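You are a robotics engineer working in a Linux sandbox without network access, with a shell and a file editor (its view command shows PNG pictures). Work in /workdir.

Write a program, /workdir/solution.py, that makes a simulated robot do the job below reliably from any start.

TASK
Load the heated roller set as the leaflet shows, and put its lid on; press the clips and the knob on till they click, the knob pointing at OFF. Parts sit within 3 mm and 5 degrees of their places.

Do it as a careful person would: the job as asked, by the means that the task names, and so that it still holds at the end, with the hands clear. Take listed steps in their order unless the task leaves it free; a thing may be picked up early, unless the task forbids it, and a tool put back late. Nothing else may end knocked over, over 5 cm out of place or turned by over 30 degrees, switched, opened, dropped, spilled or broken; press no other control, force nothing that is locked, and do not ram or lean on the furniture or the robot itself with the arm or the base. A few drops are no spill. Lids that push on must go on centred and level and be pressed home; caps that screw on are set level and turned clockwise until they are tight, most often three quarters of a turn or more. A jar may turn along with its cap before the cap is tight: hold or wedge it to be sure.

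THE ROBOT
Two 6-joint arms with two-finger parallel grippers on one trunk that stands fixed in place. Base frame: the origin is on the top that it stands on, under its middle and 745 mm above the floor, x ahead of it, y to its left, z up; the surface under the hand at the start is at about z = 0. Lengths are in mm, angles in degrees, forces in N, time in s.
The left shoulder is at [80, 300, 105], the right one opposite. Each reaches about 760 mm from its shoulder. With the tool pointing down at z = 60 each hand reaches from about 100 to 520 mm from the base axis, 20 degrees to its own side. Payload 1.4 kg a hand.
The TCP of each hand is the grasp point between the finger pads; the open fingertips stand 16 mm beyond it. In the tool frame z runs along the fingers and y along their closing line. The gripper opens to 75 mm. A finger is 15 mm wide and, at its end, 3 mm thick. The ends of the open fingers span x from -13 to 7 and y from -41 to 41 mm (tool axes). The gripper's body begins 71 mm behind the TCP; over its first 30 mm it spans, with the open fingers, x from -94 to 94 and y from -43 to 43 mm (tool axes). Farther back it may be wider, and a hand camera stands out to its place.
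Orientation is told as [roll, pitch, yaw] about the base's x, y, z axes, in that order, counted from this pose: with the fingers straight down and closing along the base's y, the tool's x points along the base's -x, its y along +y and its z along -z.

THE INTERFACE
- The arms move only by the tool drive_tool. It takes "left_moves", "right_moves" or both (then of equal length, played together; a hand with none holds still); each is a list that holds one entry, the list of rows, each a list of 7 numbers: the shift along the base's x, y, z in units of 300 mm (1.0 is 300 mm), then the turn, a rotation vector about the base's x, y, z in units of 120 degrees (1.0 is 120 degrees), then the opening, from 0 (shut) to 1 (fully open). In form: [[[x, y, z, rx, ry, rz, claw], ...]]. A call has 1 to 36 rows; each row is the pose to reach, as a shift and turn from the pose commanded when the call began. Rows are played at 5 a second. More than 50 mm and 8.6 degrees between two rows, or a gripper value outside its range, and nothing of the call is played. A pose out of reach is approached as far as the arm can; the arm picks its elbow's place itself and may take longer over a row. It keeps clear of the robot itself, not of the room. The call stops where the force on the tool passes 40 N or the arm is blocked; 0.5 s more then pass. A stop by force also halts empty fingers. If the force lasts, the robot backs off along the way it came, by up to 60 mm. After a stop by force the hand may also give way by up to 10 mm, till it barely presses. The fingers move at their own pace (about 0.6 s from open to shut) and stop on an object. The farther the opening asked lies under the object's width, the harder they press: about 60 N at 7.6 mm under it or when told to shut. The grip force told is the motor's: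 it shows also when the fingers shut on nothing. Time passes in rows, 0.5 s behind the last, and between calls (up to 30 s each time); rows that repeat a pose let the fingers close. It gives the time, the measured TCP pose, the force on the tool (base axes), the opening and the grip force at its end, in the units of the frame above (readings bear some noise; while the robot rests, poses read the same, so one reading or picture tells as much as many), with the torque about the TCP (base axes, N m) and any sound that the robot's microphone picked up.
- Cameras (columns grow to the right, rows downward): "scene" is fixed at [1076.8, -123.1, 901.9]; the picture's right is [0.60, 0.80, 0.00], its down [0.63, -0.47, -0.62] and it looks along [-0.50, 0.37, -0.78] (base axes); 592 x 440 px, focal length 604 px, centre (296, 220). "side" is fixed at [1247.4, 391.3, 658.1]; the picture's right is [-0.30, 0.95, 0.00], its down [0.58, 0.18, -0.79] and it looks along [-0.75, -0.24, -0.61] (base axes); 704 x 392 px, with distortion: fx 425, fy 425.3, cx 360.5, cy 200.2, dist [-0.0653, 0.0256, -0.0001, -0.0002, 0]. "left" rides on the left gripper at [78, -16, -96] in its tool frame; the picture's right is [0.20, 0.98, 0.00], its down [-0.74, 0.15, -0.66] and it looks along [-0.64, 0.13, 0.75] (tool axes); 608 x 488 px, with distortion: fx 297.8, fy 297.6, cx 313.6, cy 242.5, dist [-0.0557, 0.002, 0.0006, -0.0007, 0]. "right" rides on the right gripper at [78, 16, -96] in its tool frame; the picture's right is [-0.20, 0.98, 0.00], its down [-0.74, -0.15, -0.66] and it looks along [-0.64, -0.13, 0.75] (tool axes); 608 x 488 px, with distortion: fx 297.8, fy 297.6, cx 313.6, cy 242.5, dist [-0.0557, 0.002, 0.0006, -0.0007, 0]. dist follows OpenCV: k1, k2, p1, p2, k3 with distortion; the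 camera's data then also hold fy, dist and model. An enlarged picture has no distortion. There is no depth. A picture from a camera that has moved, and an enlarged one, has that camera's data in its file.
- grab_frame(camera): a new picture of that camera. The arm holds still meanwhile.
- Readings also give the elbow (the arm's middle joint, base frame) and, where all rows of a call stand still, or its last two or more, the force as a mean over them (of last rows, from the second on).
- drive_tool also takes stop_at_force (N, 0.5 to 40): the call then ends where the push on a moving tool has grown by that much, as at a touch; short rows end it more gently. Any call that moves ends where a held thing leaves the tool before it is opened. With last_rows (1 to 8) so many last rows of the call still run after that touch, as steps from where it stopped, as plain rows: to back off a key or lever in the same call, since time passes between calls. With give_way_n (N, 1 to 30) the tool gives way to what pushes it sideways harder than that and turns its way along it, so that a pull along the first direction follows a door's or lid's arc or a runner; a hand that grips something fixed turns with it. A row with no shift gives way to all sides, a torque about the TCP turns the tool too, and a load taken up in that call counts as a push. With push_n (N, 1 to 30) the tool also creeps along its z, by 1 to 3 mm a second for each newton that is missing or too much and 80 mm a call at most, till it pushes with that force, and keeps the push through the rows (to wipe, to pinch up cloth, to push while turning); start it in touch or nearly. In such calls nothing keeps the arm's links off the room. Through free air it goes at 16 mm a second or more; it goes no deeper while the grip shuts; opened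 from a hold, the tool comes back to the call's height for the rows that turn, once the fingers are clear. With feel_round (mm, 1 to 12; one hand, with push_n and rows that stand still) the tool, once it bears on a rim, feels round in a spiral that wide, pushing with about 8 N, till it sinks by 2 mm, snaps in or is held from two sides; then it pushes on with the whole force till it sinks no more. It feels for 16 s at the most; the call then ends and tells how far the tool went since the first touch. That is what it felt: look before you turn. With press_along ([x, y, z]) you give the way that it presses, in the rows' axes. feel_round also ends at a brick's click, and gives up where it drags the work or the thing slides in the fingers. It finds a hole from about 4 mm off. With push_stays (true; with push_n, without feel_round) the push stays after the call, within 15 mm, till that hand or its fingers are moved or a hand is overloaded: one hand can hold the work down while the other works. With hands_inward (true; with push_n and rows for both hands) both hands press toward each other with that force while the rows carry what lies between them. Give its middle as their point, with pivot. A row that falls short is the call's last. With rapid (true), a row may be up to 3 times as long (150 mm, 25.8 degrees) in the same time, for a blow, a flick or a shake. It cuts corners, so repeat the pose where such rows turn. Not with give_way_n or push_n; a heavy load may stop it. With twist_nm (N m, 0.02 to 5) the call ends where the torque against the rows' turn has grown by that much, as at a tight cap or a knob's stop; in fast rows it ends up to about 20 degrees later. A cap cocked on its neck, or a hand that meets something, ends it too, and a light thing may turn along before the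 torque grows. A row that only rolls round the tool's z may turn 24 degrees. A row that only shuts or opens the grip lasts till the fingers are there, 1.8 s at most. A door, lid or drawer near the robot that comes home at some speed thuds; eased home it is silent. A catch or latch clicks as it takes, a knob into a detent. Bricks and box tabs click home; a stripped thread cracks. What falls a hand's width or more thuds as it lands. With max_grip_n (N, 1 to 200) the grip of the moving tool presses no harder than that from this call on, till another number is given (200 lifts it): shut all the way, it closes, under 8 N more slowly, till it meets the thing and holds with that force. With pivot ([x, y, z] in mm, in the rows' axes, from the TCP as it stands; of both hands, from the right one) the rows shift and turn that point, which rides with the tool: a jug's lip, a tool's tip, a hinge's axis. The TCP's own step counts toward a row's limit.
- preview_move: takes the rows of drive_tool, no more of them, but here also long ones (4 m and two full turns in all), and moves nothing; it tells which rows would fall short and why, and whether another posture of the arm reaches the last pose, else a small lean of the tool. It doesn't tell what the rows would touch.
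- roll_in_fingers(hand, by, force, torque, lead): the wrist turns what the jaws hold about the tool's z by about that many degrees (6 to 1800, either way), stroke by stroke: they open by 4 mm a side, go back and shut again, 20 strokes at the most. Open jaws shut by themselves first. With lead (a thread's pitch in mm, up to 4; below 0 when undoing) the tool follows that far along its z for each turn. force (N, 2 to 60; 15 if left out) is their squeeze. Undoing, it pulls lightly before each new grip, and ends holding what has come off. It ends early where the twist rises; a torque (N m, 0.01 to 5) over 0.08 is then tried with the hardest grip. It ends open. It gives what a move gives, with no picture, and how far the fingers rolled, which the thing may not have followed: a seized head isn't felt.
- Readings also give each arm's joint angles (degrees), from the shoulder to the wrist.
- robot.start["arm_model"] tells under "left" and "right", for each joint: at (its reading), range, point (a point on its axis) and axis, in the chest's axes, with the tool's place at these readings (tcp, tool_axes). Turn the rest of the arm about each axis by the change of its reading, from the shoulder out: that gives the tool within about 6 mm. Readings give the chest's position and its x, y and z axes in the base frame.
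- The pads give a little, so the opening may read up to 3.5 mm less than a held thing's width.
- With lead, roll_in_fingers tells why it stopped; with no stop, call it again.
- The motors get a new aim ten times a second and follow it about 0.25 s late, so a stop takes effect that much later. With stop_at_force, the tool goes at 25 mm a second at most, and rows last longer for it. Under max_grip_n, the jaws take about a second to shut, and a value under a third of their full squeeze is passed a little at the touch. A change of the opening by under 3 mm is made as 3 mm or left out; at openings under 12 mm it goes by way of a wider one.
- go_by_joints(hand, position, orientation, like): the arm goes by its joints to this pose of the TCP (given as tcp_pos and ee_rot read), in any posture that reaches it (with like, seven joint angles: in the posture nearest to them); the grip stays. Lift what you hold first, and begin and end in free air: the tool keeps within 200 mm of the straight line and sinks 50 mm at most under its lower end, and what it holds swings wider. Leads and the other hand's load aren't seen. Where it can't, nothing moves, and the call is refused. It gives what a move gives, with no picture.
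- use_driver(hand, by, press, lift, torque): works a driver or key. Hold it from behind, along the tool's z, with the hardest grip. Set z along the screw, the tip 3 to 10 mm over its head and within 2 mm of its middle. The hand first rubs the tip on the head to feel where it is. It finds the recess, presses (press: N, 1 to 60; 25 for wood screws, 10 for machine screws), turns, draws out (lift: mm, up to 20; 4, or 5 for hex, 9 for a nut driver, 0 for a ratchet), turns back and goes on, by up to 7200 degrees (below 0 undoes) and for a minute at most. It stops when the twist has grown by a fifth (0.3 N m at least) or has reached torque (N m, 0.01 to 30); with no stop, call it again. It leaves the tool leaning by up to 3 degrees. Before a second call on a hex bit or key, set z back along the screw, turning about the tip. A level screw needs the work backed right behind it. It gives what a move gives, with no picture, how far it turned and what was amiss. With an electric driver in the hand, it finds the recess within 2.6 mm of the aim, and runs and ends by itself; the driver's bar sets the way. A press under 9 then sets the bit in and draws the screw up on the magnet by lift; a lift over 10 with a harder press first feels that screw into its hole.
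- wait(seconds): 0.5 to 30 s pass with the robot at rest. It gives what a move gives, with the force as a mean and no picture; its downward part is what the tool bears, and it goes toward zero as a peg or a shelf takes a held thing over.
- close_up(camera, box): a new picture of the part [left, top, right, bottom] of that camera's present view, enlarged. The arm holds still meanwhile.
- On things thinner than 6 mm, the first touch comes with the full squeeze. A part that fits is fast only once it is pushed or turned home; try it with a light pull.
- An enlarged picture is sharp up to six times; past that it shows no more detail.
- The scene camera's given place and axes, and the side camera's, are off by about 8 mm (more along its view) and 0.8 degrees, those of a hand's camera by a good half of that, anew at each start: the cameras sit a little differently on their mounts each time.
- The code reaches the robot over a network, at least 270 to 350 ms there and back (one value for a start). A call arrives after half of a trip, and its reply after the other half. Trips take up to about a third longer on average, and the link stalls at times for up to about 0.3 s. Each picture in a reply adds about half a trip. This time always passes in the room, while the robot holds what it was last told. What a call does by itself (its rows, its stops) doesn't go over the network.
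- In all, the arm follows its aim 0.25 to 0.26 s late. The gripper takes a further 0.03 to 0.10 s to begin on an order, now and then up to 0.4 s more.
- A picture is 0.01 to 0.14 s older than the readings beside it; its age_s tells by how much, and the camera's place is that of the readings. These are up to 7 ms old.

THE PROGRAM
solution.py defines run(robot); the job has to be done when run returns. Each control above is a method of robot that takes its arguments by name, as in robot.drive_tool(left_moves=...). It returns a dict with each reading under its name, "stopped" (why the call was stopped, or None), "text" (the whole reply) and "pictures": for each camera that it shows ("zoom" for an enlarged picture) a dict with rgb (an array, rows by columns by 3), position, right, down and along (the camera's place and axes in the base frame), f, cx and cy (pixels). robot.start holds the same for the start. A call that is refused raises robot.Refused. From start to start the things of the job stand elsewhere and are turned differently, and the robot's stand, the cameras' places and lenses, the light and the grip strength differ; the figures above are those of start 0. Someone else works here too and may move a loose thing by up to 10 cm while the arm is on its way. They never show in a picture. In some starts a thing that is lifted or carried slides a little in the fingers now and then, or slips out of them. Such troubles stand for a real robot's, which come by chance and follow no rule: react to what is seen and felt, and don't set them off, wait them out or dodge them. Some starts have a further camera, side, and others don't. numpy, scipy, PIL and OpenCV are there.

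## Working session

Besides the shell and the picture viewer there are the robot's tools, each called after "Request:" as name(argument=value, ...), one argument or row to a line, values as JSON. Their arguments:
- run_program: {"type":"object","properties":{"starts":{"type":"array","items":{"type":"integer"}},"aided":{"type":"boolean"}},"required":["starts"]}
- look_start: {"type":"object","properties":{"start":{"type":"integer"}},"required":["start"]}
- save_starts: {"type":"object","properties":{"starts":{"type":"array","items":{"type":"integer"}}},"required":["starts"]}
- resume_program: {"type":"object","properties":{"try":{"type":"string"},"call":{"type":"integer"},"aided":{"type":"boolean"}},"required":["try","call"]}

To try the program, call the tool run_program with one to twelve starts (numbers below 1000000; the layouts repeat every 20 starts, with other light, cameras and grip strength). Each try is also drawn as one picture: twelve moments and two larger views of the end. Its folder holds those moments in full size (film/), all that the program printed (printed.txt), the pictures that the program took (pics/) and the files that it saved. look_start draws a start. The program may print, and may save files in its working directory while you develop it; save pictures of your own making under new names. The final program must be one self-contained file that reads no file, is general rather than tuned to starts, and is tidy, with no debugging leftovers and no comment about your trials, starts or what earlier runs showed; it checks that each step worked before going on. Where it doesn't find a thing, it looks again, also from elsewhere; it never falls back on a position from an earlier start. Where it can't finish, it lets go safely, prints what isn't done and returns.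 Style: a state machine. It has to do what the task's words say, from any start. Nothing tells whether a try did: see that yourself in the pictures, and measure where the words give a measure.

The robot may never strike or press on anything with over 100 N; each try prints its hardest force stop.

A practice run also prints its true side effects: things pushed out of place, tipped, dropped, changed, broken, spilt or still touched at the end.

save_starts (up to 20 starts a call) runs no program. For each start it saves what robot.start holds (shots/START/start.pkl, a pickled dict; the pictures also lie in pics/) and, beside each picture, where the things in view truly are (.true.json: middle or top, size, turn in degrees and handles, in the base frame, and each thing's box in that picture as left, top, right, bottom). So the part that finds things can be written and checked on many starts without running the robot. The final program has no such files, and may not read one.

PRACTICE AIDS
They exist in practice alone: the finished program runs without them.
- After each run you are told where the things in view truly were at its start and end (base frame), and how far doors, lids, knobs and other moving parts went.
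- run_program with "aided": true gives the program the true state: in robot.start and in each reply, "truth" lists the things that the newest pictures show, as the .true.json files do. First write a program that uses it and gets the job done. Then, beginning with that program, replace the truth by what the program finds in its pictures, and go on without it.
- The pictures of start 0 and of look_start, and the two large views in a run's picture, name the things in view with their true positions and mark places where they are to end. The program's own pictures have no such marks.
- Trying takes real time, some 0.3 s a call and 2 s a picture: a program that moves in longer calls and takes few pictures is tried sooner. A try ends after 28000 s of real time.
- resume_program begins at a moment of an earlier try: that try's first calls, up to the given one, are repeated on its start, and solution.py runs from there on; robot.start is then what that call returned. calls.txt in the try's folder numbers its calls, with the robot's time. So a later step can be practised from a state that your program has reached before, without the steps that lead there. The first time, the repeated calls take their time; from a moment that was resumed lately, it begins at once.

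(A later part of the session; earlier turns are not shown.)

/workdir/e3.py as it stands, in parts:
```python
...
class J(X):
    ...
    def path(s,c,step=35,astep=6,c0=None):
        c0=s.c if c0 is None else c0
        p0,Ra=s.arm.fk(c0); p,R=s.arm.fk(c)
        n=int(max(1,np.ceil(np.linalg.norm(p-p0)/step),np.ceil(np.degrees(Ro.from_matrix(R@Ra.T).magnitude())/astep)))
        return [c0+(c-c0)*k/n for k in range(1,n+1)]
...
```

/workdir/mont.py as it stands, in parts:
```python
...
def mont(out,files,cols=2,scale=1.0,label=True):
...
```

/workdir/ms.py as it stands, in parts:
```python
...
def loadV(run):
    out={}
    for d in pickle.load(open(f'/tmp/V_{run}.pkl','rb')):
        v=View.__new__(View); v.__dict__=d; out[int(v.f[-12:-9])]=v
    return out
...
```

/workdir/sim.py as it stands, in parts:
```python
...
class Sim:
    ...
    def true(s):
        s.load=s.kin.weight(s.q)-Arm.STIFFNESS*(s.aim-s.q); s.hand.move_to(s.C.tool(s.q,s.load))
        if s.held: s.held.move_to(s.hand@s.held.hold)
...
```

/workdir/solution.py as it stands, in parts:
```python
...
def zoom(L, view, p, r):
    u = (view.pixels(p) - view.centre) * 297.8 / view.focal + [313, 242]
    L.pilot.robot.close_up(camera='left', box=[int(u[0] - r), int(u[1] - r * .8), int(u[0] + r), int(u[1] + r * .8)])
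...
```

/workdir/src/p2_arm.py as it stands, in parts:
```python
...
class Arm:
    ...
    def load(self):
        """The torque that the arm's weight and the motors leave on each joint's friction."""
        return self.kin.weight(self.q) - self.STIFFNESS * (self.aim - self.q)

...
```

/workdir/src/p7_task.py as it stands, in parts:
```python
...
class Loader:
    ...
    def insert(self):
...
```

```bash
cd /workdir && cat exp/log.py exp/e9.py sim.py mk.sh ms.py rp.py rv.py replay.py; ls runs; ls runs/016_start19 | head -30
```

```text
import pickle, time, traceback, io, os, glob
np.set_printoptions(precision=1, suppress=True, linewidth=200, legacy='1.25')
RESUME = None
class Logged:
    def __init__(s, robot, first=0):
        s.r = robot; s.start = robot.start; s.Refused = robot.Refused; s.time = 0; s.states = {}
        s.log = [dict(call='none')] * first + [dict({k: v for k, v in robot.start.items() if k != 'pictures'}, call='start')]
    def __getattr__(s, name):
        def call(**k):
            r = getattr(s.r, name)(**k)
            d = {a: b for a, b in r.items() if a != 'pictures'}; d['call'] = name; d['args'] = k
            s.log.append(d); s.time = r.get('time', s.time)
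            if r.get('stopped'): print('STOPPED', len(s.log) - 1, r['stopped'])
            if r.get('heard'): print('SOUND', len(s.log) - 1, r['heard'])
            return r
        return call
    def save(s): pickle.dump(s.log, open('log.pkl', 'wb')); pickle.dump(s.states, open('states.pkl', 'wb'))
class Pick(pickle.Pickler):
    def persistent_id(s, o):
        if isinstance(o, Logged): return 'robot'
        if isinstance(o, type) and globals().get(o.__name__) is o and o.__module__ == Loader.__module__: return o.__name__
def freeze(o):
    b = io.BytesIO(); Pick(b).dump(o); return b.getvalue()
def thaw(b, robot):
    u = pickle.Unpickler(io.BytesIO(b)); u.persistent_load = lambda k: robot if k == 'robot' else globals()[k]; return u.load()
QUIET = ('grasp', 'release', 'insert', 'approach')
def traced(robot, cls):
    import inspect
    for name in [n for n, f in vars(cls).items() if n in STATES]:
        def wrapped(self, f=getattr(cls, name), name=name):
            k = len(robot.log) - 1; robot.states[k, name] = freeze(self)
            print('[%d %.0fs] %s' % (k, robot.time, name), flush=True); return f(self)
        wrapped.__name__ = name; setattr(cls, name, wrapped)
STATES = 'find_heater calibrate search choose approach grasp carry align insert release verify recover press'.split()
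_fit = Part.fit
def fit(self, view, *a, **k):
    b = self.place.copy(); r = _fit(self, view, *a, **k)
    if self.carrier or (r[0] < .6 and r[1] > .35 and self in a[0]): print('    fit', self.name, self.place, '%.2f %.2f' % r, 'moved', self.place - b)
    return r
Part.fit = fit
_look = Pilot.look
def look(self):
    v = _look(self); print('  look #%d' % (len(self.robot.log) - 1), 'due' * v.heater_due, 'seen' * v.heater_seen, *map(float, v.report), 'at', self.hand.place, 'lean %.0f' % np.degrees(np.arccos(-self.hand.axes[2, 2])), 'heading %.0f' % bearing(self.hand.axes[:, 2]))
    self.robot.log[-1].update(q=v.q, load=v.load, width=v.width, x=self.calibration.x.copy(), cov=self.calibration.cov.astype(np.float32), things=[(type(t).__name__, getattr(t, 'colour', 0), t.place.copy(), t.axes.copy(), type(t.carrier).__name__) for t in self.things])
    return v
Pilot.look = look
def truth(robot, word, low=-99):
    for d in robot.log[::-1]:
        if 'truth' in d: return [(t['centre'], t['yaw'], t['tilt']) for t in d['truth'] if word in t['name'] and t['centre'][2] > low]
def script(loader, state): loader.run(getattr(loader, state))
def run(robot):
    try:
        if RESUME:
            name, call, state = RESUME; first = pickle.load(open('/workdir/shots/%s/start.pkl' % 15, 'rb'))
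            robot = Logged(robot, call); robot.start = dict(first, **{k: v for k, v in robot.start.items() if k != 'pictures'})
            loader = thaw(pickle.load(open('/workdir/runs/%s/states.pkl' % name, 'rb'))[call, state], robot); traced(robot, Loader)
            script(loader, state)
        else:
            robot = Logged(robot); traced(robot, Loader); Loader(robot).run()
    except Exception: print(traceback.format_exc())
    finally: robot.save()

RESUME = ('022_start19', 448, 'release')
def zoom(L, view, p, r):
    u = (view.pixels(p) - view.centre) * 297.8 / view.focal + [313, 242]
    L.pilot.robot.close_up(camera='left', box=[int(u[0] - r), int(u[1] - r * .8), int(u[0] + r), int(u[1] + r * .8)])
def script(L, state):
    pilot, R, part = L.pilot, L.pilot.robot, L.part
    L.arm.read(R.wait(seconds=0.5)); L.arm.aim_known = False; L.arm.aim = L.arm.q; L.things.remove(part); L.arm.opening = 75; pilot.sync()
    view = pilot.look_at(np.array([320, 230, 20]), -20, 5, 230)
    dark = cv2.blur((view.rgb.max(2) < 0.6 * np.median(view.rgb[100:250, 200:400].max(2))) * view.free, (15, 15)); dark[:, :120] = 0; dark[:, 500:] = 0; dark[260:] = 0
    u = np.array(np.unravel_index(dark.argmax(), dark.shape)[::-1], float); r = view.rays(u); p = view.place + r * (22 - view.place[2]) / r[2]; print(u, p)
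    for h, l in ((-120, 20), (-70, 20), (-20, 20), (40, 20), (90, 20)):
        view = pilot.look_at(p, h, l, 150); zoom(L, view, p, 70)
"""rough offline mock: python3 sim.py START [exp files]"""
from rp import *
COL=[(120,70,170),(235,100,140),(50,170,165)]
class Refused(Exception): pass
class Sim:
    Refused=Refused
    def __init__(s,n):
        s.start=pickle.load(open(f'/workdir/shots/{n}/start.pkl','rb')); s.rng=np.random.default_rng(n); s.t=0; s.pics=0; s.calls=0
        s.arm=Arm(s); s.kin=s.arm.kin; s.q=s.arm.q.copy(); s.aim=s.q.copy(); s.cmd=Pose(*s.kin.pose(s.q)); s.width=75.
        s.H=Heater(); s.C=Calibration(s.kin,s.start,s.H); sd=np.sqrt(np.diag(s.C.cov)); sd[24:30]=0; s.C.x=s.C.x+0.7*sd*s.rng.normal(size=36)
        T=[t for f in glob.glob(f'/workdir/shots/{n}/pics/*.true.json') for t in json.load(open(f))['things']]
        h=[t for t in T if 'heater' in t['name']][0]; s.C.x[33:]=[*h['centre'][:2],wrap(h['yaw']-180)]; s.H.move_to(Pose([*h['centre'][:2],0],turn(2,wrap(h['yaw']-180))))
        s.parts=[]; s.H.place[0]+=float(os.environ.get('DX',0)); s.C.x[33]=s.H.place[0]
        def add(p,x,y,a=0): p.move_to(s.H@Pose([x,y,MAT],turn(2,a))); s.parts.append(p)
        for i in range(3):
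            for j in range(4): add(Roller((i+j)%3),-205-66*i,-58+66*j)
        for i in range(4): add(Clip(),-60+60*i,145,(-5,6,-8,5)[i])
        add(Knob(),-125,145,-40)
        if 'Lid' in globals(): add(Lid(),275,40,90)
        s.hand=Hand(); s.held=None; s.sound=''; s.worst=99
    def true(s):
        s.load=s.kin.weight(s.q)-Arm.STIFFNESS*(s.aim-s.q); s.hand.move_to(s.C.tool(s.q,s.load))
        if s.held: s.held.move_to(s.hand@s.held.hold)
    def step(s,aim,lag=True):
        s.aim,aim=aim,aim-(Arm.LAG_ROWS*(aim-s.aim) if lag else 0); g=Arm.FRICTION_PER_LOAD*abs(s.kin.weight(s.q)); q=np.clip(s.q,aim-Arm.FRICTION[0]-g,aim+Arm.FRICTION[1]+g)
        s.q=q+(abs(q-s.q)>.03)*np.minimum(Arm.SCATTER*.5,abs(q-s.q))*s.rng.normal(size=6); s.true()
        sp=s.hand.spheres(s.width); P=s.hand.world(sp[:,:3])
        for t in [s.H]+s.parts:
            if t is not s.held:
                d=(t.distances(P)-sp[:,3]).min()
                if d<-1 and d<s.worst-1: print('   SIM touch',getattr(t,'name','heater'),t.place,round(d,1),'call',s.calls); s.worst=d
    def rep(s):
        s.calls+=1; d={k:v for k,v in s.start.items() if k!='pictures'}; p,R=s.kin.pose(s.q); s.worst=99
        d.update({'left_tcp_pos':list(np.round(p,1)),'left_joint angles':list(np.round(np.insert(s.q,2,0),1)),'time':s.t,'text':s.sound,'left_gripper_width':s.width,'stopped':None}); s.sound=''; return d
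    def grip(s,w):
        if s.held and w>s.width+1:
            p=s.held; s.held=None; l=s.H.local(p.place); seats=np.vstack([Heater.POSTS.reshape(-1,3),Heater.SLOTS,Heater.SPINDLE,[38,0,51]]); k=norm((seats-l)[:,:2]).argmin()
            print('   SIM released',p.name,'off',l-seats[k],'tilt %.1f'%np.degrees(np.arccos(p.axes[2,2])),'yaw %.1f'%bearing(s.H.axes.T@p.axes[:,0]),'t %.0f'%s.t)
            if norm((seats[k]-l)[:2])<4: p.move_to(s.H@Pose(seats[k]))
            else: p.move_to(Pose(p.place*[1,1,0]+MAT*Z,turn(2,bearing(p.axes[:,0]))))
        if not s.held and w<s.width:
            for p in s.parts:
                if p.distances(s.hand.world([[0,0,k] for k in (0,5,10)])).min()<0 and w<p.width:
                    s.held=p; p.attach(s.hand); y=p.hold.world([0,0,p.GRASP[2]])[1]; p.hold.place[1]-=y; print('   SIM grasp',p.name,s.H.local(p.place),'side %.1f'%y,'lean %.0f'%np.degrees(np.arccos(-s.hand.axes[2,2])),'heading %.0f'%bearing(s.hand.axes[:,2]))
        s.width=max(w,s.held.width-1.5 if s.held else 0)
    def drive_tool(s,left_moves,**k):
        r=np.array(left_moves[0]); assert 1<=len(r)<=36; pr=np.zeros(7); c0=s.cmd
        for w in r:
            assert norm(w[:3]-pr[:3])*300<=50 and norm(spin_of(spin(w[3:6]*120)@spin(pr[3:6]*120).T))<=8.6 and 0<=w[6]<=1; pr=w
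            s.cmd=Pose(c0.place+w[:3]*300,spin(w[3:6]*120)@c0.axes); s.grip(w[6]*75); s.step(s.kin.solve(s.cmd.place,s.cmd.axes)[0])
        s.t+=len(r)*.2+.85; return s.rep()
    def go_by_joints(s,hand,position,orientation,**k):
        s.cmd=Pose(position,Rotation.from_euler('xyz',orientation,degrees=True).as_matrix()@turn(1,180)); s.step(s.kin.solve(s.cmd.place,s.cmd.axes)[0],False); s.t+=1.5; return s.rep()
    def wait(s,seconds): s.t+=seconds; return s.rep()
    def close_up(s,camera,box):
        s.true(); s.pics+=1; s.t+=.5; K=2
        v=View(dict(rgb=np.zeros((486*K,608*K,3)),f=262.7*K,cx=313.9*K,cy=242.3*K),s.q,s.load,s.width); s.C.place_view(v); im=np.full((486*K,608*K,3),(130,133,140),np.uint8)
        def hull(P,c):
            P=np.array(P,float).reshape(-1,3); z=(P-v.place)@v.axes[:,2]
            if z.max()<12: return
            if z.min()<10:
                a,b=P[z>=10],P[z<10]; za,zb=z[z>=10],z[z<10]; P=np.vstack([a,(a[:,None]+(b-a[:,None])*((za[:,None]-10)/(za[:,None]-zb))[...,None]).reshape(-1,3)])
            cv2.fillConvexPoly(im,cv2.convexHull(np.int32(np.round(v.pixels(P)*4))),tuple(int(x) for x in c),shift=2)
        def cyl(t,c,r,z0,z1,col): hull(t.world(np.vstack([circle(np.array([c[0],c[1],z]),r,40,0)[:,:3] for z in (z0,z1)])),col)
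        def bx(t,x,y,z,col): hull(t.world(np.array(list(product(x,y,z)))),col)
        bx(s.H,(-155,155),(-95,95),(9,51),(225,220,205)); bx(s.H,(-70,146),(-83,83),(51,51),(160,162,170)); cyl(s.H,Heater.SPINDLE,8.3,51.4,51.4,(90,90,95)); items=[]
        for size in range(3):
            for p in Heater.POSTS[size]:
                cyl(s.H,p,Heater.RING_RADII[size],51.2,51.2,COL[size])
                if not any(norm(t.place-s.H.world(p))<1 for t in s.parts): items.append((s.H.world(p),lambda p=p,size=size:cyl(s.H,p,Heater.POST_RADII[size],51,95,(190,185,180))))
        def draw(t):
            if isinstance(t,Roller):
                c=np.array(COL[t.colour]); cyl(t,(0,0),t.radius,0,4,c*.7); cyl(t,(0,0),t.radius-1.2,4,58,c*.7); cyl(t,(0,0),t.radius,58,62,c*.7)
                if t.local(v.place)[2]>62: cyl(t,(0,0),t.radius,62,62,c); cyl(t,(0,0),3,62,62,(250,250,250))
            elif isinstance(t,Clip):
                for a,b in zip(Clip.PROFILE[:3],Clip.PROFILE[1:4]): hull(t.world([[x*k,y,z] for x,z in (a,b) for k in (-1,1) for y in (-12,12)]),(30,30,32))
            elif isinstance(t,Knob): cyl(t,(0,0),13.2,0,18,(60,60,62)); bx(t,(1.3,13),(-1.2,1.2),(18,18),(230,230,230))
            else:
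                old=im.copy(); hx,hy=t.bounds[1,:2]; bx(t,(-hx,hx),(-hy,hy),(0,74),(150,110,190)); im[:]=cv2.addWeighted(old,.65,im,.35,0); cyl(t,(0,0),8.5,74,90,(90,50,130)); cyl(t,(0,0),11,90,96,(110,65,160))
        items+=[(t.place,lambda t=t:draw(t)) for t in s.parts]
        for _,f in sorted(items,key=lambda i:-norm((i[0]-v.place)[:2])): f()
        for o in s.hand.outlines(s.width): hull(o,(45,43,42))
        im=cv2.resize(im,(608,486),interpolation=cv2.INTER_AREA); im=np.clip(im+s.rng.normal(0,2,im.shape),0,255).astype(np.uint8); cv2.imwrite('/tmp/dry/%03d.png'%s.pics,im[:,:,::-1])
        p,R=s.kin.pose(s.q); A=R@s.C.mount_axes; s.calls+=1
        return dict(stopped=None,text='',pictures=dict(zoom=dict(rgb=im,f=262.7,cx=313.9,cy=242.3,position=list(p+R@s.C.mount_place),right=A[:,0],down=A[:,1],along=A[:,2])))
if __name__=='__main__':
    os.makedirs('/tmp/dry',exist_ok=True); sim=Sim(int(sys.argv[1]))
    for f in sys.argv[2:]: exec(compile(open(f).read(),f,'exec'))
    os.chdir('/tmp/dry'); t0=time.process_time(); run(sim); print('sim time %.0f pics %d calls %d cpu %.0f'%(sim.t,sim.pics,sim.calls,time.process_time()-t0))
#!/bin/sh
# mk.sh [experiment files]: builds solution.py from the parts
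cd /workdir && cat src/p*.py "$@" > solution.py
from rp import *
def loadV(run):
    out={}
    for d in pickle.load(open(f'/tmp/V_{run}.pkl','rb')):
        v=View.__new__(View); v.__dict__=d; out[int(v.f[-12:-9])]=v
    return out
def tri(V,obs):
    A=np.zeros((3,3));b=np.zeros(3)
    for k,u in obs.items():
        v=V[k]; r=v.rays(np.array(u,float)); r/=norm(r); P=np.eye(3)-np.outer(r,r); A+=P; b+=P@v.place
    p=np.linalg.solve(A,b); return p,[float(np.round(norm(V[k].pixels(p)-u),1)) for k,u in obs.items()]
def on(v,u,axis,val):
    r=v.rays(np.array(u,float)); return v.place+r*(val-v.place[axis])/r[axis]
def wire(v,lines,z=1,gain=1,crop=None,col=(0,255,255),im=None):
    if im is None: im=cv2.resize(np.clip(255*(v.rgb[:,:,::-1]/255)**(1/gain),0,255).astype(np.uint8),None,fx=z,fy=z,interpolation=cv2.INTER_CUBIC)
    for l in lines:
        l=np.array(l,float)
        if ((l-v.place)@v.axes[:,2]).min()<5: continue
        u=(v.pixels(l)+.5)*z-.5
        if abs(u).max()<5000: cv2.polylines(im,[np.round(u*8).astype(np.int32)],False,col,1,cv2.LINE_AA,3)
    if crop is not None: im=im[int(crop[1]*z):int(crop[3]*z),int(crop[0]*z):int(crop[2]*z)]
    return im
def prism(profile,axis,lo,hi):
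    P=np.array(profile,float); a=np.insert(P,axis,lo,1); b=np.insert(P,axis,hi,1)
    return [np.vstack([a,a[:1]]),np.vstack([b,b[:1]])]+[[p,q] for p,q in zip(a,b)]
def ring(c,r,n=40): t=np.linspace(0,2*np.pi,n); return np.array(c)+r*np.c_[np.cos(t),np.sin(t),0*t]
def around(v,p,half,z,lines=[],gain=1):
    u=v.pixels(np.array(p,float)); h=half*v.focal/((np.array(p)-v.place)@v.axes[:,2]); s=z/(2*h)
    w=View.__new__(View); w.__dict__=dict(v.__dict__); w.focal=v.focal*s; w.centre=(v.centre-u)*s+z/2
    w.rgb=cv2.warpAffine(v.rgb,np.array([[s,0,z/2-u[0]*s],[0,s,z/2-u[1]*s]]),(z,z),flags=cv2.INTER_CUBIC).clip(0,255); return w
"""replay helpers"""
import glob,pickle,json,sys,os,time
for f in sorted(glob.glob('/workdir/src/p*.py')): exec(compile(open(f).read(),f,'exec'))
from mont import mont
np.set_printoptions(precision=2,suppress=True,linewidth=200)
class Fake:
    Refused=Exception
    def __init__(s,start): s.start=start
def pic(f):
    d=json.load(open(f[:-4]+'.json')); d['rgb']=cv2.imread(f)[:,:,::-1].copy(); return d
def load(run):
    Lg=pickle.load(open(f'/workdir/runs/{run}/log.pkl','rb')); st=dict(Lg[0]); st['pictures']={'left':pic(f'/workdir/runs/{run}/pics/000_left.png')}
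    fs=sorted(glob.glob(f'/workdir/runs/{run}/pics/*zoom.png')); calls=[(i,l) for i,l in enumerate(Lg) if l['call']=='close_up']
    return Fake(st),[(f,dict(l,n=i)) for f,(i,l) in zip(fs,calls)]
def paint(v,pts,z=1,col=(0,255,255),im=None,box=None):
    if im is None: im=cv2.resize(v.rgb[:,:,::-1].astype(np.uint8),None,fx=z,fy=z,interpolation=cv2.INTER_CUBIC)
    for u in v.pixels(np.array(pts,float).reshape(-1,3)):
        if abs(u).max()<3000: cv2.circle(im,tuple(np.round(((u+.5)*z-.5)*8).astype(int).tolist()),6,col,-1,cv2.LINE_AA,3)
    return im
"""rebuild the views of a logged run: rv(run) -> {call: View (with .things, .truth)}"""
from ms import *
def rv(run,only=None):
    Lg=pickle.load(open(f'/workdir/runs/{run}/log.pkl','rb')); st=dict(Lg[0]); f0=f'/workdir/runs/{run}/pics/000_left.png'
    st['pictures']={'left':pic(f0 if os.path.exists(f0) else '/workdir/shots/15/pics/000_left.png')}
    fs=sorted(glob.glob(f'/workdir/runs/{run}/pics/*zoom.png')); calls=[(i,l) for i,l in enumerate(Lg) if l['call']=='close_up']; out={}; kin=Kinematics(st)
    for f,(i,l) in zip(fs,calls):
        if 'x' not in l or (only is not None and i not in only): continue
        v=View(pic(f),l['q'],l['load'],l['width']); H=Heater(); C=Calibration(kin,st,H); C.x=l['x'].copy(); C.cov=l['cov'].astype(float); C.place_view(v); hand=Hand(); hand.move_to(v.tool); v.mask(hand.outlines(v.width))
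        v.f=f; v.C=C; v.H=H; v.hand=hand; v.things=[]; v.truth=l.get('truth')
        for n,c,p,a,car in l['things']:
            if n=='Heater': v.things.append(H); continue
            t=Roller(c) if n=='Roller' else globals()[n](); t.move_to(Pose(p,a)); t.car=car; v.things.append(t)
        out[i]=v
    return out
def show(v,z=1,gain=1.2,things=None,crop=None):
    im=wire(v,[],z,gain); m=cv2.resize(v.free,None,fx=z,fy=z,interpolation=cv2.INTER_NEAREST); cs,_=cv2.findContours(m.astype(np.uint8),cv2.RETR_LIST,cv2.CHAIN_APPROX_SIMPLE); cv2.drawContours(im,cs,-1,(0,160,0),1)
    for t in things or v.things:
        e=t.seen_edges(v,v.things)
        if len(e): paint(v,e[:,:3],z,(0,255,255),im)
    cv2.putText(im,v.f[-12:-9],(4,14),0,.5,(0,0,255),1)
    return im if crop is None else im[int(crop[1]*z):int(crop[3]*z),int(crop[0]*z):int(crop[2]*z)]
if __name__=='__main__':
    ims=[]
    for a in sys.argv[3:]:
        run,ks=a.split(':'); ks=[int(k) for k in ks.split(',')]; V=rv(run,ks); ims+=[show(V[k],crop=(0,0,608,int(sys.argv[2]))) for k in ks]
    mont('/workdir/v/a.png',ims,int(sys.argv[1]))
"""replay a logged run offline with the present source, to make states.pkl"""
from rp import *
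name=sys.argv[1]; R=f'/workdir/runs/{name}'; Lg=pickle.load(open(R+'/log.pkl','rb')); fs=sorted(glob.glob(R+'/pics/*zoom.png'))
class Done(BaseException): pass
class Rep:
    Refused=ValueError
    def __init__(s): s.start=dict(Lg[0],pictures={'left':pic(R+'/pics/000_left.png')}); s.k=0; s.p=0
    def __getattr__(s,n):
        def call(**k):
            s.k+=1
            if s.k>=len(Lg): raise Done
            d=dict(Lg[s.k]); assert d['call']==n,(s.k,n)
            if n=='drive_tool': e=abs(np.array(k['left_moves'])-d['args']['left_moves']).max(); assert e<1e-3,(s.k,e)
            if n=='close_up': d['pictures']={'zoom':pic(fs[s.p])}; s.p+=1
            return d
        return call
exec(open('exp/log.py').read()); os.makedirs('/tmp/rep',exist_ok=True); os.chdir('/tmp/rep')
try: run(Rep())
except Done: pass
os.system(f'cp states.pkl {R}/')
002_start1
003_start0
004_start1
004_start15
004_start4
004_start6
005_start13
006_start15
007_start15
007_start16
007_start17
008_start15
008_start16
008_start17
009_start15
010_start16
011_start16
012_start16
013_start16
014_start14
014_start19
015_start14
015_start19
016_start14
016_start19
017_start19
018_start19
019_start19
020_start19
021_start19
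022_start19
023_start19
calls.txt
film
film.png
log.pkl
pics
printed.txt
solution.py
states.pkl
```

View /workdir/start0/pics/000_scene.png

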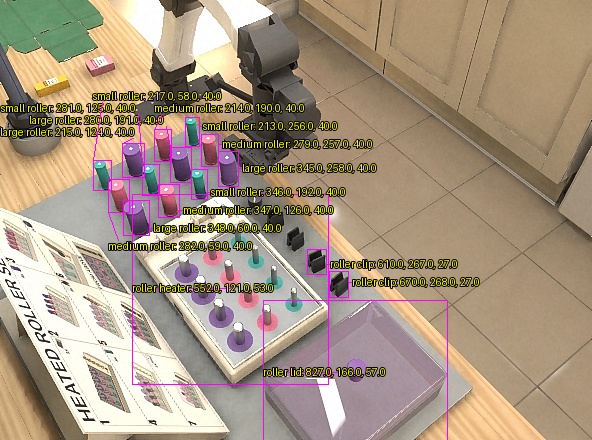

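View /workdir/start0/pics/000_side.png

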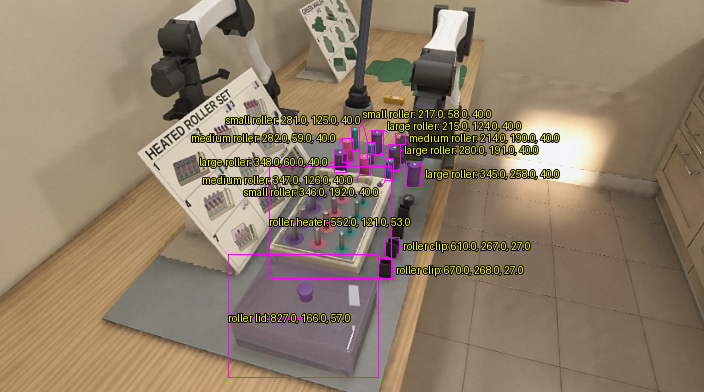

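```bash
cd /workdir && ls runs/014_start14/pics runs/014_start19/pics | head -80; cat exp/e8.py; ls /tmp/*.pkl; cat mont.py; python3 -c "
import pickle
s=pickle.load(open('shots/15/start.pkl','rb')); print(s['arm_model']['left']); print(s.keys())"; cat runs/016_start19/calls.txt | head -5; ls -la --time-style=full-iso runs/016_start19 runs/016_start14 runs/015_start19 runs/017_start19 | grep -v png
```

```text
runs/014_start14/pics:
000_left.json
000_left.png
000_right.json
000_right.png
000_scene.json
000_scene.png
000_side.json
000_side.png
003_zoom.json
003_zoom.png
006_zoom.json
006_zoom.png
007_zoom.json
007_zoom.png
009_zoom.json
009_zoom.png
010_zoom.json
010_zoom.png
013_zoom.json
013_zoom.png
014_zoom.json
014_zoom.png
017_zoom.json
017_zoom.png
018_zoom.json
018_zoom.png
020_zoom.json
020_zoom.png
021_zoom.json
021_zoom.png
024_zoom.json
024_zoom.png
025_zoom.json
025_zoom.png
028_zoom.json
028_zoom.png
029_zoom.json
029_zoom.png
031_zoom.json
031_zoom.png
032_zoom.json
032_zoom.png
035_zoom.json
035_zoom.png
036_zoom.json
036_zoom.png
039_zoom.json
039_zoom.png
040_zoom.json
040_zoom.png
042_zoom.json
042_zoom.png
045_zoom.json
045_zoom.png
048_zoom.json
048_zoom.png
049_zoom.json
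049_zoom.png
051_zoom.json
051_zoom.png

runs/014_start19/pics:
000_left.json
000_left.png
000_right.json
000_right.png
000_scene.json
000_scene.png
000_side.json
000_side.png
003_zoom.json
003_zoom.png
006_zoom.json
006_zoom.png
007_zoom.json
007_zoom.png
009_zoom.json
009_zoom.png
010_zoom.json
def run(robot):
    robot = Logged(robot); arm = robot.arm = Arm(robot); K = arm.kin; rng = np.random.default_rng(1); rec = []
    arm.anchor(K.solve(np.array([400, 280, 160.]), hand_axes(0, 20))[0])
    def shot(box=None):
        robot.close_up(camera='left', box=[0, 0, 608, 488])
        if box: robot.close_up(camera='left', box=box)
    def at(P, half):
        p, R = K.pose(arm.q); c = R.T @ (np.array(P) - p) - [78, -16, -96]; c = np.array([[.2, .98, 0], [-.74, .15, -.66], [-.64, .13, .75]]) @ c
        u, v = 313 + 298 * c[0] / c[2], 242 + 298 * c[1] / c[2]; h = half * 298 / c[2]
        b = [int(max(0, u - h)), int(max(0, v - h * .8)), int(min(608, u + h)), int(min(488, v + h * .8))]; print(P, b)
        return b if b[2] - b[0] > 30 and b[3] - b[1] > 30 else None
    try:
        for p, az, tilt, P, half in [([470, 170, 170], -15, 20, None, 0), ([440, 150, 125], -5, 12, [430, 160, 60], 70), ([440, 100, 125], -30, 15, [430, 100, 60], 70),
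                ([450, 170, 130], -75, 12, [430, 190, 60], 60), ([455, 130, 135], 35, 15, [430, 120, 60], 70), ([390, 205, 125], -10, -8, [425, 214, 55], 50),
                ([470, 270, 110], -25, 15, [450, 285, 25], 60), ([495, 275, 115], -60, 25, [490, 287, 27], 50), ([500, 255, 75], -80, 45, [490, 287, 27], 45),
                ([440, 255, 75], -80, 35, [425, 285, 20], 40), ([540, 285, 80], -5, 32, [520, 287, 27], 60), ([500, 120, 170], -65, 35, None, 0), ([590, 130, 170], -55, 55, None, 0),
                ([700, 215, 150], -12, 62, [825, 182, 80], 120), ([560, 240, 200], -20, 42, None, 0)]:
            goto(arm, p, az, tilt); shot(at(P, half) if P else None)
        for i in range(14):
            x = rng.choice([510, 562, 614, 666]); y = rng.choice([90, 142, 194]); tilt = 34 + (x - 510) / 52 * 9.5; az = bearing([x - 60, y - 300])
            goto(arm, [330, rng.uniform(150, 280), 170], rng.uniform(-50, 10), 30); 
            q0 = arm.q; q = goto(arm, [x, y, 160], az, tilt); rec.append(('big', q0, q, arm.q, arm.friction.copy()))
            for k in range(3):
                d = rng.uniform(.15, 1.2, 6) * rng.choice([-1, 1], 6) * (rng.random(6) < .7); q0 = arm.q
                arm.follow([q0 + d]); rec.append(('small', q0, q0 + d, arm.q, arm.friction.copy()))
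            q0 = arm.q; robot.wait(seconds=.5); arm.read(robot.log[-1]); rec.append(('wait', q0, q0, arm.q, arm.friction.copy()))
    finally:
        robot.save(); pickle.dump(rec, open('rec.pkl', 'wb')); print(arm.friction)
/tmp/V_014_start14.pkl
/tmp/V_014_start19.pkl
import sys,cv2,numpy as np
def mont(out,files,cols=2,scale=1.0,label=True):
    ims=[cv2.imread(f) if isinstance(f,str) else f for f in files]
    if scale!=1: ims=[cv2.resize(i,None,fx=scale,fy=scale,interpolation=cv2.INTER_AREA if scale<1 else cv2.INTER_CUBIC) for i in ims]
    h=max(i.shape[0] for i in ims);w=max(i.shape[1] for i in ims)
    rows=(len(ims)+cols-1)//cols
    M=np.zeros((rows*h,cols*w,3),np.uint8)
    for k,i in enumerate(ims):
        r,c=divmod(k,cols); M[r*h:r*h+i.shape[0],c*w:c*w+i.shape[1]]=i
        if label and isinstance(files[k],str): cv2.putText(M,files[k].split('/')[-1][:-4],(c*w+4,r*h+14),0,0.5,(0,255,255),1)
    cv2.imwrite(out,M)
if __name__=='__main__':
    mont(sys.argv[1],sys.argv[4:],int(sys.argv[2]),float(sys.argv[3]))
{'at': [0.7, 24.86, 0.0, 76.23, 78.69, 88.78, 1.09], 'range': [[-148.0, 173.0], [-88.0, 118.0], [0.0, 0.0], [2.0, 175.0], [-88.0, 88.0], [2.0, 178.0], [-118.0, 118.0]], 'point': [[60.0, 300.0, -40.9], [80.0, 299.7, 0.0], [80.0, 299.7, 0.0], [191.0, 298.4, 239.6], [442.9, 295.3, 251.3], [482.7, 294.8, 177.5], [443.3, 294.6, 142.0]], 'axis': [[0.0, 0.0, -1.0], [0.0122, 0.9999, 0.0], [0.0, 0.0, 0.0], [0.0122, 0.9999, 0.0], [0.0122, 0.9999, 0.0], [0.9999, -0.0122, 0.0037], [-0.0034, 0.0214, 0.9998]], 'slides': [False, False, False, False, False, False, False], 'tcp': [399.8, 291.5, 10.9], 'tool_axes': [[-1.0, -0.0068, -0.0033], [-0.0067, 0.9998, -0.0214], [0.0034, -0.0214, -0.9998]]}
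dict_keys(['stopped', 'text', 'time', 'left_tcp_pos', 'left_ee_rot', 'left_contact_force', 'left_moment', 'left_gripper_width', 'left_finger_force', 'left_joint angles', 'left_elbow', 'right_tcp_pos', 'right_ee_rot', 'right_contact_force', 'right_moment', 'right_gripper_width', 'right_finger_force', 'right_joint angles', 'right_elbow', 'chest position', 'chest axes', 'pictures', 'arm_model'])
1 1.1 s go_by_joints
2 1.5 s close_up
3 4.8 s drive_tool
4 5.2 s close_up
5 8.2 s drive_tool
runs/015_start19:
total 1840
drwxr-xr-x  4 agent agent    4096 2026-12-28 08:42:37.903686257 +0000 .
drwxr-xr-x 34 agent agent    4096 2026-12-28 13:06:41.092354496 +0000 ..
-rw-r--r--  1 agent agent     858 1970-01-01 00:00:00.000000000 +0000 calls.txt
drwxr-xr-x  2 agent agent    4096 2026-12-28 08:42:37.895686257 +0000 film
-rw-r--r--  1 agent agent  287359 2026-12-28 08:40:16.457074695 +0000 log.pkl
drwxr-xr-x  2 agent agent    4096 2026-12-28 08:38:01.603349390 +0000 pics
-rw-r--r--  1 agent agent    1572 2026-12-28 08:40:16.451722771 +0000 printed.txt
-rw-r--r--  1 agent agent   69680 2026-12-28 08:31:31.338549201 +0000 solution.py

runs/016_start14:
total 2188
drwxr-xr-x  4 agent agent    4096 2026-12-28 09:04:23.247741314 +0000 .
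drwxr-xr-x 34 agent agent    4096 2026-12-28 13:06:41.092354496 +0000 ..
-rw-r--r--  1 agent agent    1801 1970-01-01 00:00:00.000000000 +0000 calls.txt
drwxr-xr-x  2 agent agent    4096 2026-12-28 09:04:23.231741314 +0000 film
-rw-r--r--  1 agent agent  560894 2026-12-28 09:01:59.586913045 +0000 log.pkl
drwxr-xr-x  2 agent agent    4096 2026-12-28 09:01:20.235733595 +0000 pics
-rw-r--r--  1 agent agent    3407 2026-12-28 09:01:59.582119602 +0000 printed.txt
-rw-r--r--  1 agent agent   69952 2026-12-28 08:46:25.323205888 +0000 solution.py

runs/016_start19:
total 13728
drwxr-xr-x  4 agent agent    4096 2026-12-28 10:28:51.303955076 +0000 .
drwxr-xr-x 34 agent agent    4096 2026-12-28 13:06:41.092354496 +0000 ..
-rw-r--r--  1 agent agent    9875 1970-01-01 00:00:00.000000000 +0000 calls.txt
drwxr-xr-x  2 agent agent    4096 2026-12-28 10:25:27.103946464 +0000 film
-rw-r--r--  1 agent agent 2756396 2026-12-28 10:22:42.563939524 +0000 log.pkl
drwxr-xr-x  2 agent agent   12288 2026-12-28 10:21:12.555710501 +0000 pics
-rw-r--r--  1 agent agent   17365 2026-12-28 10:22:42.528573725 +0000 printed.txt
-rw-r--r--  1 agent agent   69952 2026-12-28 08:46:24.869159544 +0000 solution.py
-rw-r--r--  1 agent agent 9653083 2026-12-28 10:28:51.308987547 +0000 states.pkl

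runs/017_start19:
total 1708
drwxr-xr-x  4 agent agent    4096 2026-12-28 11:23:32.144093457 +0000 .
drwxr-xr-x 34 agent agent    4096 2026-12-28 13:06:41.092354496 +0000 ..
-rw-r--r--  1 agent agent    8036 1970-01-01 00:00:00.000000000 +0000 calls.txt
drwxr-xr-x  2 agent agent    4096 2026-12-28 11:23:32.136093456 +0000 film
-rw-r--r--  1 agent agent  107940 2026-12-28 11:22:31.812090912 +0000 log.pkl
drwxr-xr-x  2 agent agent    4096 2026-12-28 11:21:31.260571169 +0000 pics
-rw-r--r--  1 agent agent     678 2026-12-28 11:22:31.811088418 +0000 printed.txt
-rw-r--r--  1 agent agent   72433 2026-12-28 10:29:41.791062774 +0000 solution.py
-rw-r--r--  1 agent agent       5 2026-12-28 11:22:31.816359952 +0000 states.pkl
```

```bash
cd /workdir && python3 - <<'E'
import glob,os,numpy as np
for run in ['016_start19','016_start14','015_start19','023_start19']:
    calls={int(l.split()[0]):float(l.split()[1]) for l in open(f'runs/{run}/calls.txt')}
    fs=sorted(glob.glob(f'runs/{run}/pics/*zoom.png'))
    t=np.array([os.path.getmtime(f) for f in fs]); n=[int(os.path.basename(f)[:3]) for f in fs]
    t0=os.path.getmtime(f'runs/{run}/solution.py')
    s=np.array([calls.get(k,np.nan) for k in n])
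    print(run,len(fs),n[:5])
    print(' '.join('%d:%.0f/%.0f'%(k,b,a-t0) for k,a,b in list(zip(n,t,s))[::(1 if len(fs)<30 else 3)]))
E
nproc; uptime
```

```text
016_start19 100 [2, 4, 7, 10, 12]
2:2/-1798447585 10:16/-1798447585 17:32/-1798447585 25:54/-1798447585 33:70/-1798447585 44:90/-1798447585 64:129/-1798447585 88:176/-1798447585 99:196/-1798447585 115:226/-1798447585 126:247/-1798447585 141:277/-1798447585 163:322/-1798447585 174:341/-1798447585 190:370/-1798447585 200:389/-1798447585 216:420/-1798447585 235:456/-1798447585 247:479/-1798447585 263:511/-1798447585 273:528/-1798447585 286:552/-1798447585 302:584/-1798447585 312:602/-1798447585 328:632/-1798447585 337:649/-1798447585 367:709/-1798447585 378:729/-1798447585 405:782/-1798447585 416:803/-1798447585 445:860/-1798447585 454:nan/-1798447585 481:nan/-1798447585 492:nan/-1798447585
016_start14 26 [2, 4, 7, 9, 12]
2:1/-1798447585 4:5/-1798447585 7:12/-1798447585 9:15/-1798447585 12:19/-1798447585 14:23/-1798447585 17:31/-1798447585 19:37/-1798447585 22:44/-1798447585 25:57/-1798447585 28:60/-1798447585 31:66/-1798447585 34:75/-1798447585 36:78/-1798447585 46:96/-1798447585 48:99/-1798447585 63:131/-1798447585 66:136/-1798447585 68:141/-1798447585 78:158/-1798447585 80:161/-1798447585 94:nan/-1798447585 96:nan/-1798447585 98:nan/-1798447585 107:nan/-1798447585 109:nan/-1798447585
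015_start19 16 [2, 4, 7, 10, 12]
2:2/-1798446691 4:5/-1798446691 7:12/-1798446691 10:16/-1798446691 12:20/-1798446691 15:27/-1798446691 17:32/-1798446691 20:38/-1798446691 22:43/-1798446691 25:54/-1798446691 27:57/-1798446691 30:62/-1798446691 33:71/-1798446691 35:76/-1798446691 44:nan/-1798446691 46:nan/-1798446691
023_start19 11 [536, 538, 539, 541, 542]
536:nan/-1798463201 538:nan/-1798463201 539:nan/-1798463201 541:nan/-1798463201 542:nan/-1798463201 544:nan/-1798463201 545:nan/-1798463201 547:nan/-1798463201 548:nan/-1798463201 550:nan/-1798463201 551:nan/-1798463201
2
 13:28:12 up  7:21,  0 users,  load average: 0.00, 0.00, 0.00
```

```bash
cd /workdir && python3 mont.py v/a.png 2 1 runs/014_start14/pics/04[2589]_zoom.png runs/014_start19/pics/04[89]_zoom.png
```

```text
(no output)
```

View /workdir/v/a.png

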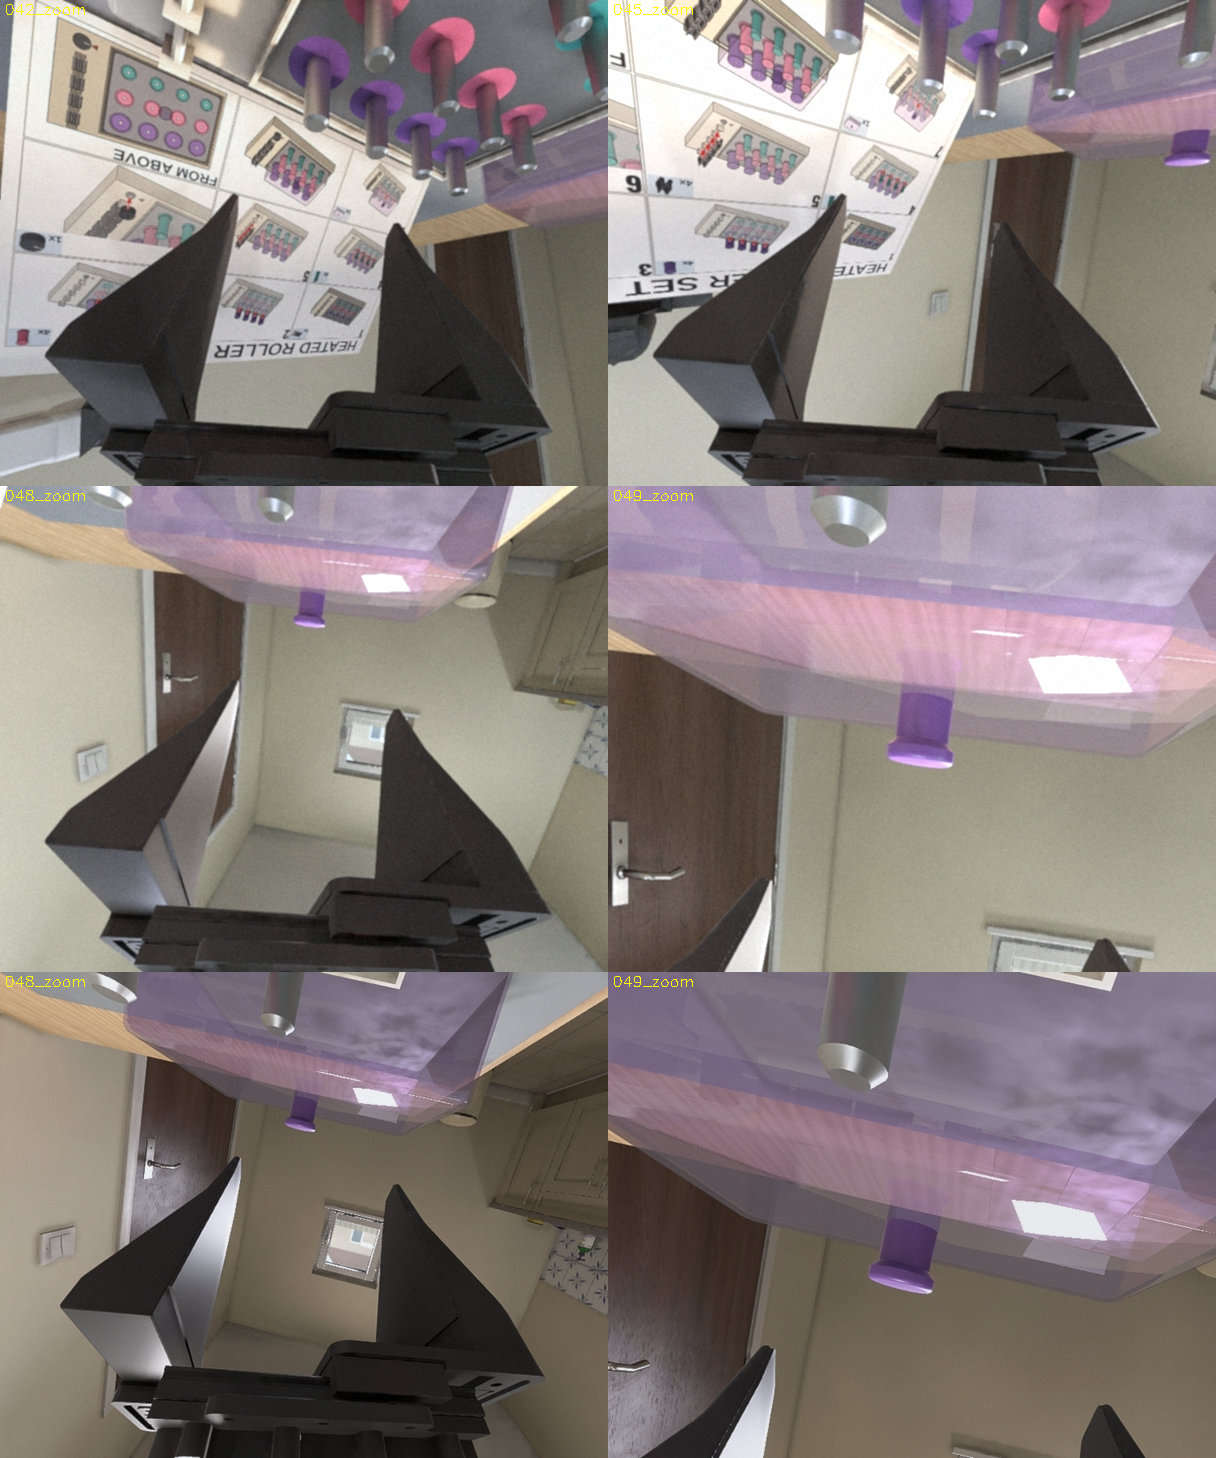

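```bash
cd /workdir && python3 - <<'E'
import json,glob
for n in range(20):
    T=[t for f in sorted(glob.glob(f'shots/{n}/pics/*scene*.true.json')) for t in json.load(open(f))['things']]
    h=[t for t in T if 'heater' in t['name']][0]; l=[t for t in T if 'lid' in t['name']][0]
    if n==0: print(h,l)
    print(n,h['centre'],h['yaw'],l['centre'],l['yaw'],l.get('size'), round(((l['centre'][0]-60)**2+(l['centre'][1]-300)**2)**.5,1))
E
python3 - <<'E'
import os; os.chdir('/workdir')
import sys; sys.path.insert(0,'/workdir')
from ms import *
V=loadV('014_start19'); print(list(V))
mont('v/a.png',[V[k].f for k in (3,6,9,13,17,51)],2,1)
E
```

```text
{'name': 'roller heater', 'centre': [552.0, 121.0, 53.0], 'size': [310.0, 190.0, 87.0], 'yaw': -179.0, 'tilt': 0, 'foot_top_z': [9.0, 96.0], 'box': [132, 194, 328, 384]} {'name': 'roller lid', 'centre': [827.0, 166.0, 57.0], 'size': [214.0, 162.0, 96.0], 'yaw': -89.0, 'tilt': 0, 'foot_top_z': [9.0, 105.0], 'box': [263, 300, 447, 440]}
0 [552.0, 121.0, 53.0] -179.0 [827.0, 166.0, 57.0] -89.0 [214.0, 162.0, 96.0] 778.6
1 [553.0, 137.0, 53.0] 180.0 [829.0, 175.0, 57.0] -90.0 [214.0, 162.0, 96.0] 779.1
2 [548.0, 119.0, 53.0] 180.0 [823.0, 159.0, 57.0] -90.0 [214.0, 162.0, 96.0] 775.9
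3 [549.0, 124.0, 53.0] -179.0 [823.0, 168.0, 57.0] -89.0 [214.0, 162.0, 96.0] 774.3
4 [553.0, 117.0, 53.0] -178.0 [827.0, 167.0, 57.0] -88.0 [214.0, 162.0, 96.0] 778.4
5 [544.0, 125.0, 53.0] 179.0 [820.0, 162.0, 57.0] -91.0 [214.0, 162.0, 96.0] 772.4
6 [546.0, 123.0, 53.0] 178.0 [822.0, 154.0, 57.0] -92.0 [214.0, 162.0, 96.0] 775.9
7 [551.0, 112.0, 53.0] 180.0 [826.0, 151.0, 57.0] -90.0 [214.0, 162.0, 96.0] 780.4
8 [547.0, 131.0, 53.0] 179.0 [823.0, 166.0, 57.0] -91.0 [214.0, 162.0, 96.0] 774.7
9 [544.0, 128.0, 53.0] 179.0 [819.0, 163.0, 57.0] -91.0 [214.0, 162.0, 96.0] 771.3
10 [554.0, 125.0, 53.0] -179.0 [828.0, 169.0, 57.0] -89.0 [214.0, 162.0, 96.0] 779.1
11 [552.0, 132.0, 53.0] 178.0 [828.0, 164.0, 57.0] -92.0 [214.0, 162.0, 96.0] 779.9
12 [548.0, 119.0, 53.0] -179.0 [823.0, 162.0, 57.0] -89.0 [214.0, 162.0, 96.0] 775.4
13 [550.0, 142.0, 53.0] 180.0 [825.0, 182.0, 57.0] -90.0 [214.0, 162.0, 96.0] 774.0
14 [550.0, 142.0, 53.0] 180.0 [825.0, 182.0, 57.0] -90.0 [214.0, 162.0, 96.0] 774.0
15 [550.0, 142.0, 53.0] 180.0 [825.0, 182.0, 57.0] -90.0 [214.0, 162.0, 96.0] 774.0
16 [550.0, 142.0, 53.0] 180.0 [825.0, 182.0, 57.0] -90.0 [214.0, 162.0, 96.0] 774.0
17 [550.0, 142.0, 53.0] 180.0 [825.0, 182.0, 57.0] -90.0 [214.0, 162.0, 96.0] 774.0
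18 [550.0, 142.0, 53.0] 180.0 [825.0, 182.0, 57.0] -90.0 [214.0, 162.0, 96.0] 774.0
19 [550.0, 142.0, 53.0] 180.0 [825.0, 182.0, 57.0] -90.0 [214.0, 162.0, 96.0] 774.0
[3, 6, 7, 9, 10, 13, 14, 17, 18, 20, 21, 24, 25, 28, 29, 31, 32, 35, 36, 39, 40, 42, 45, 48, 49, 51]
```

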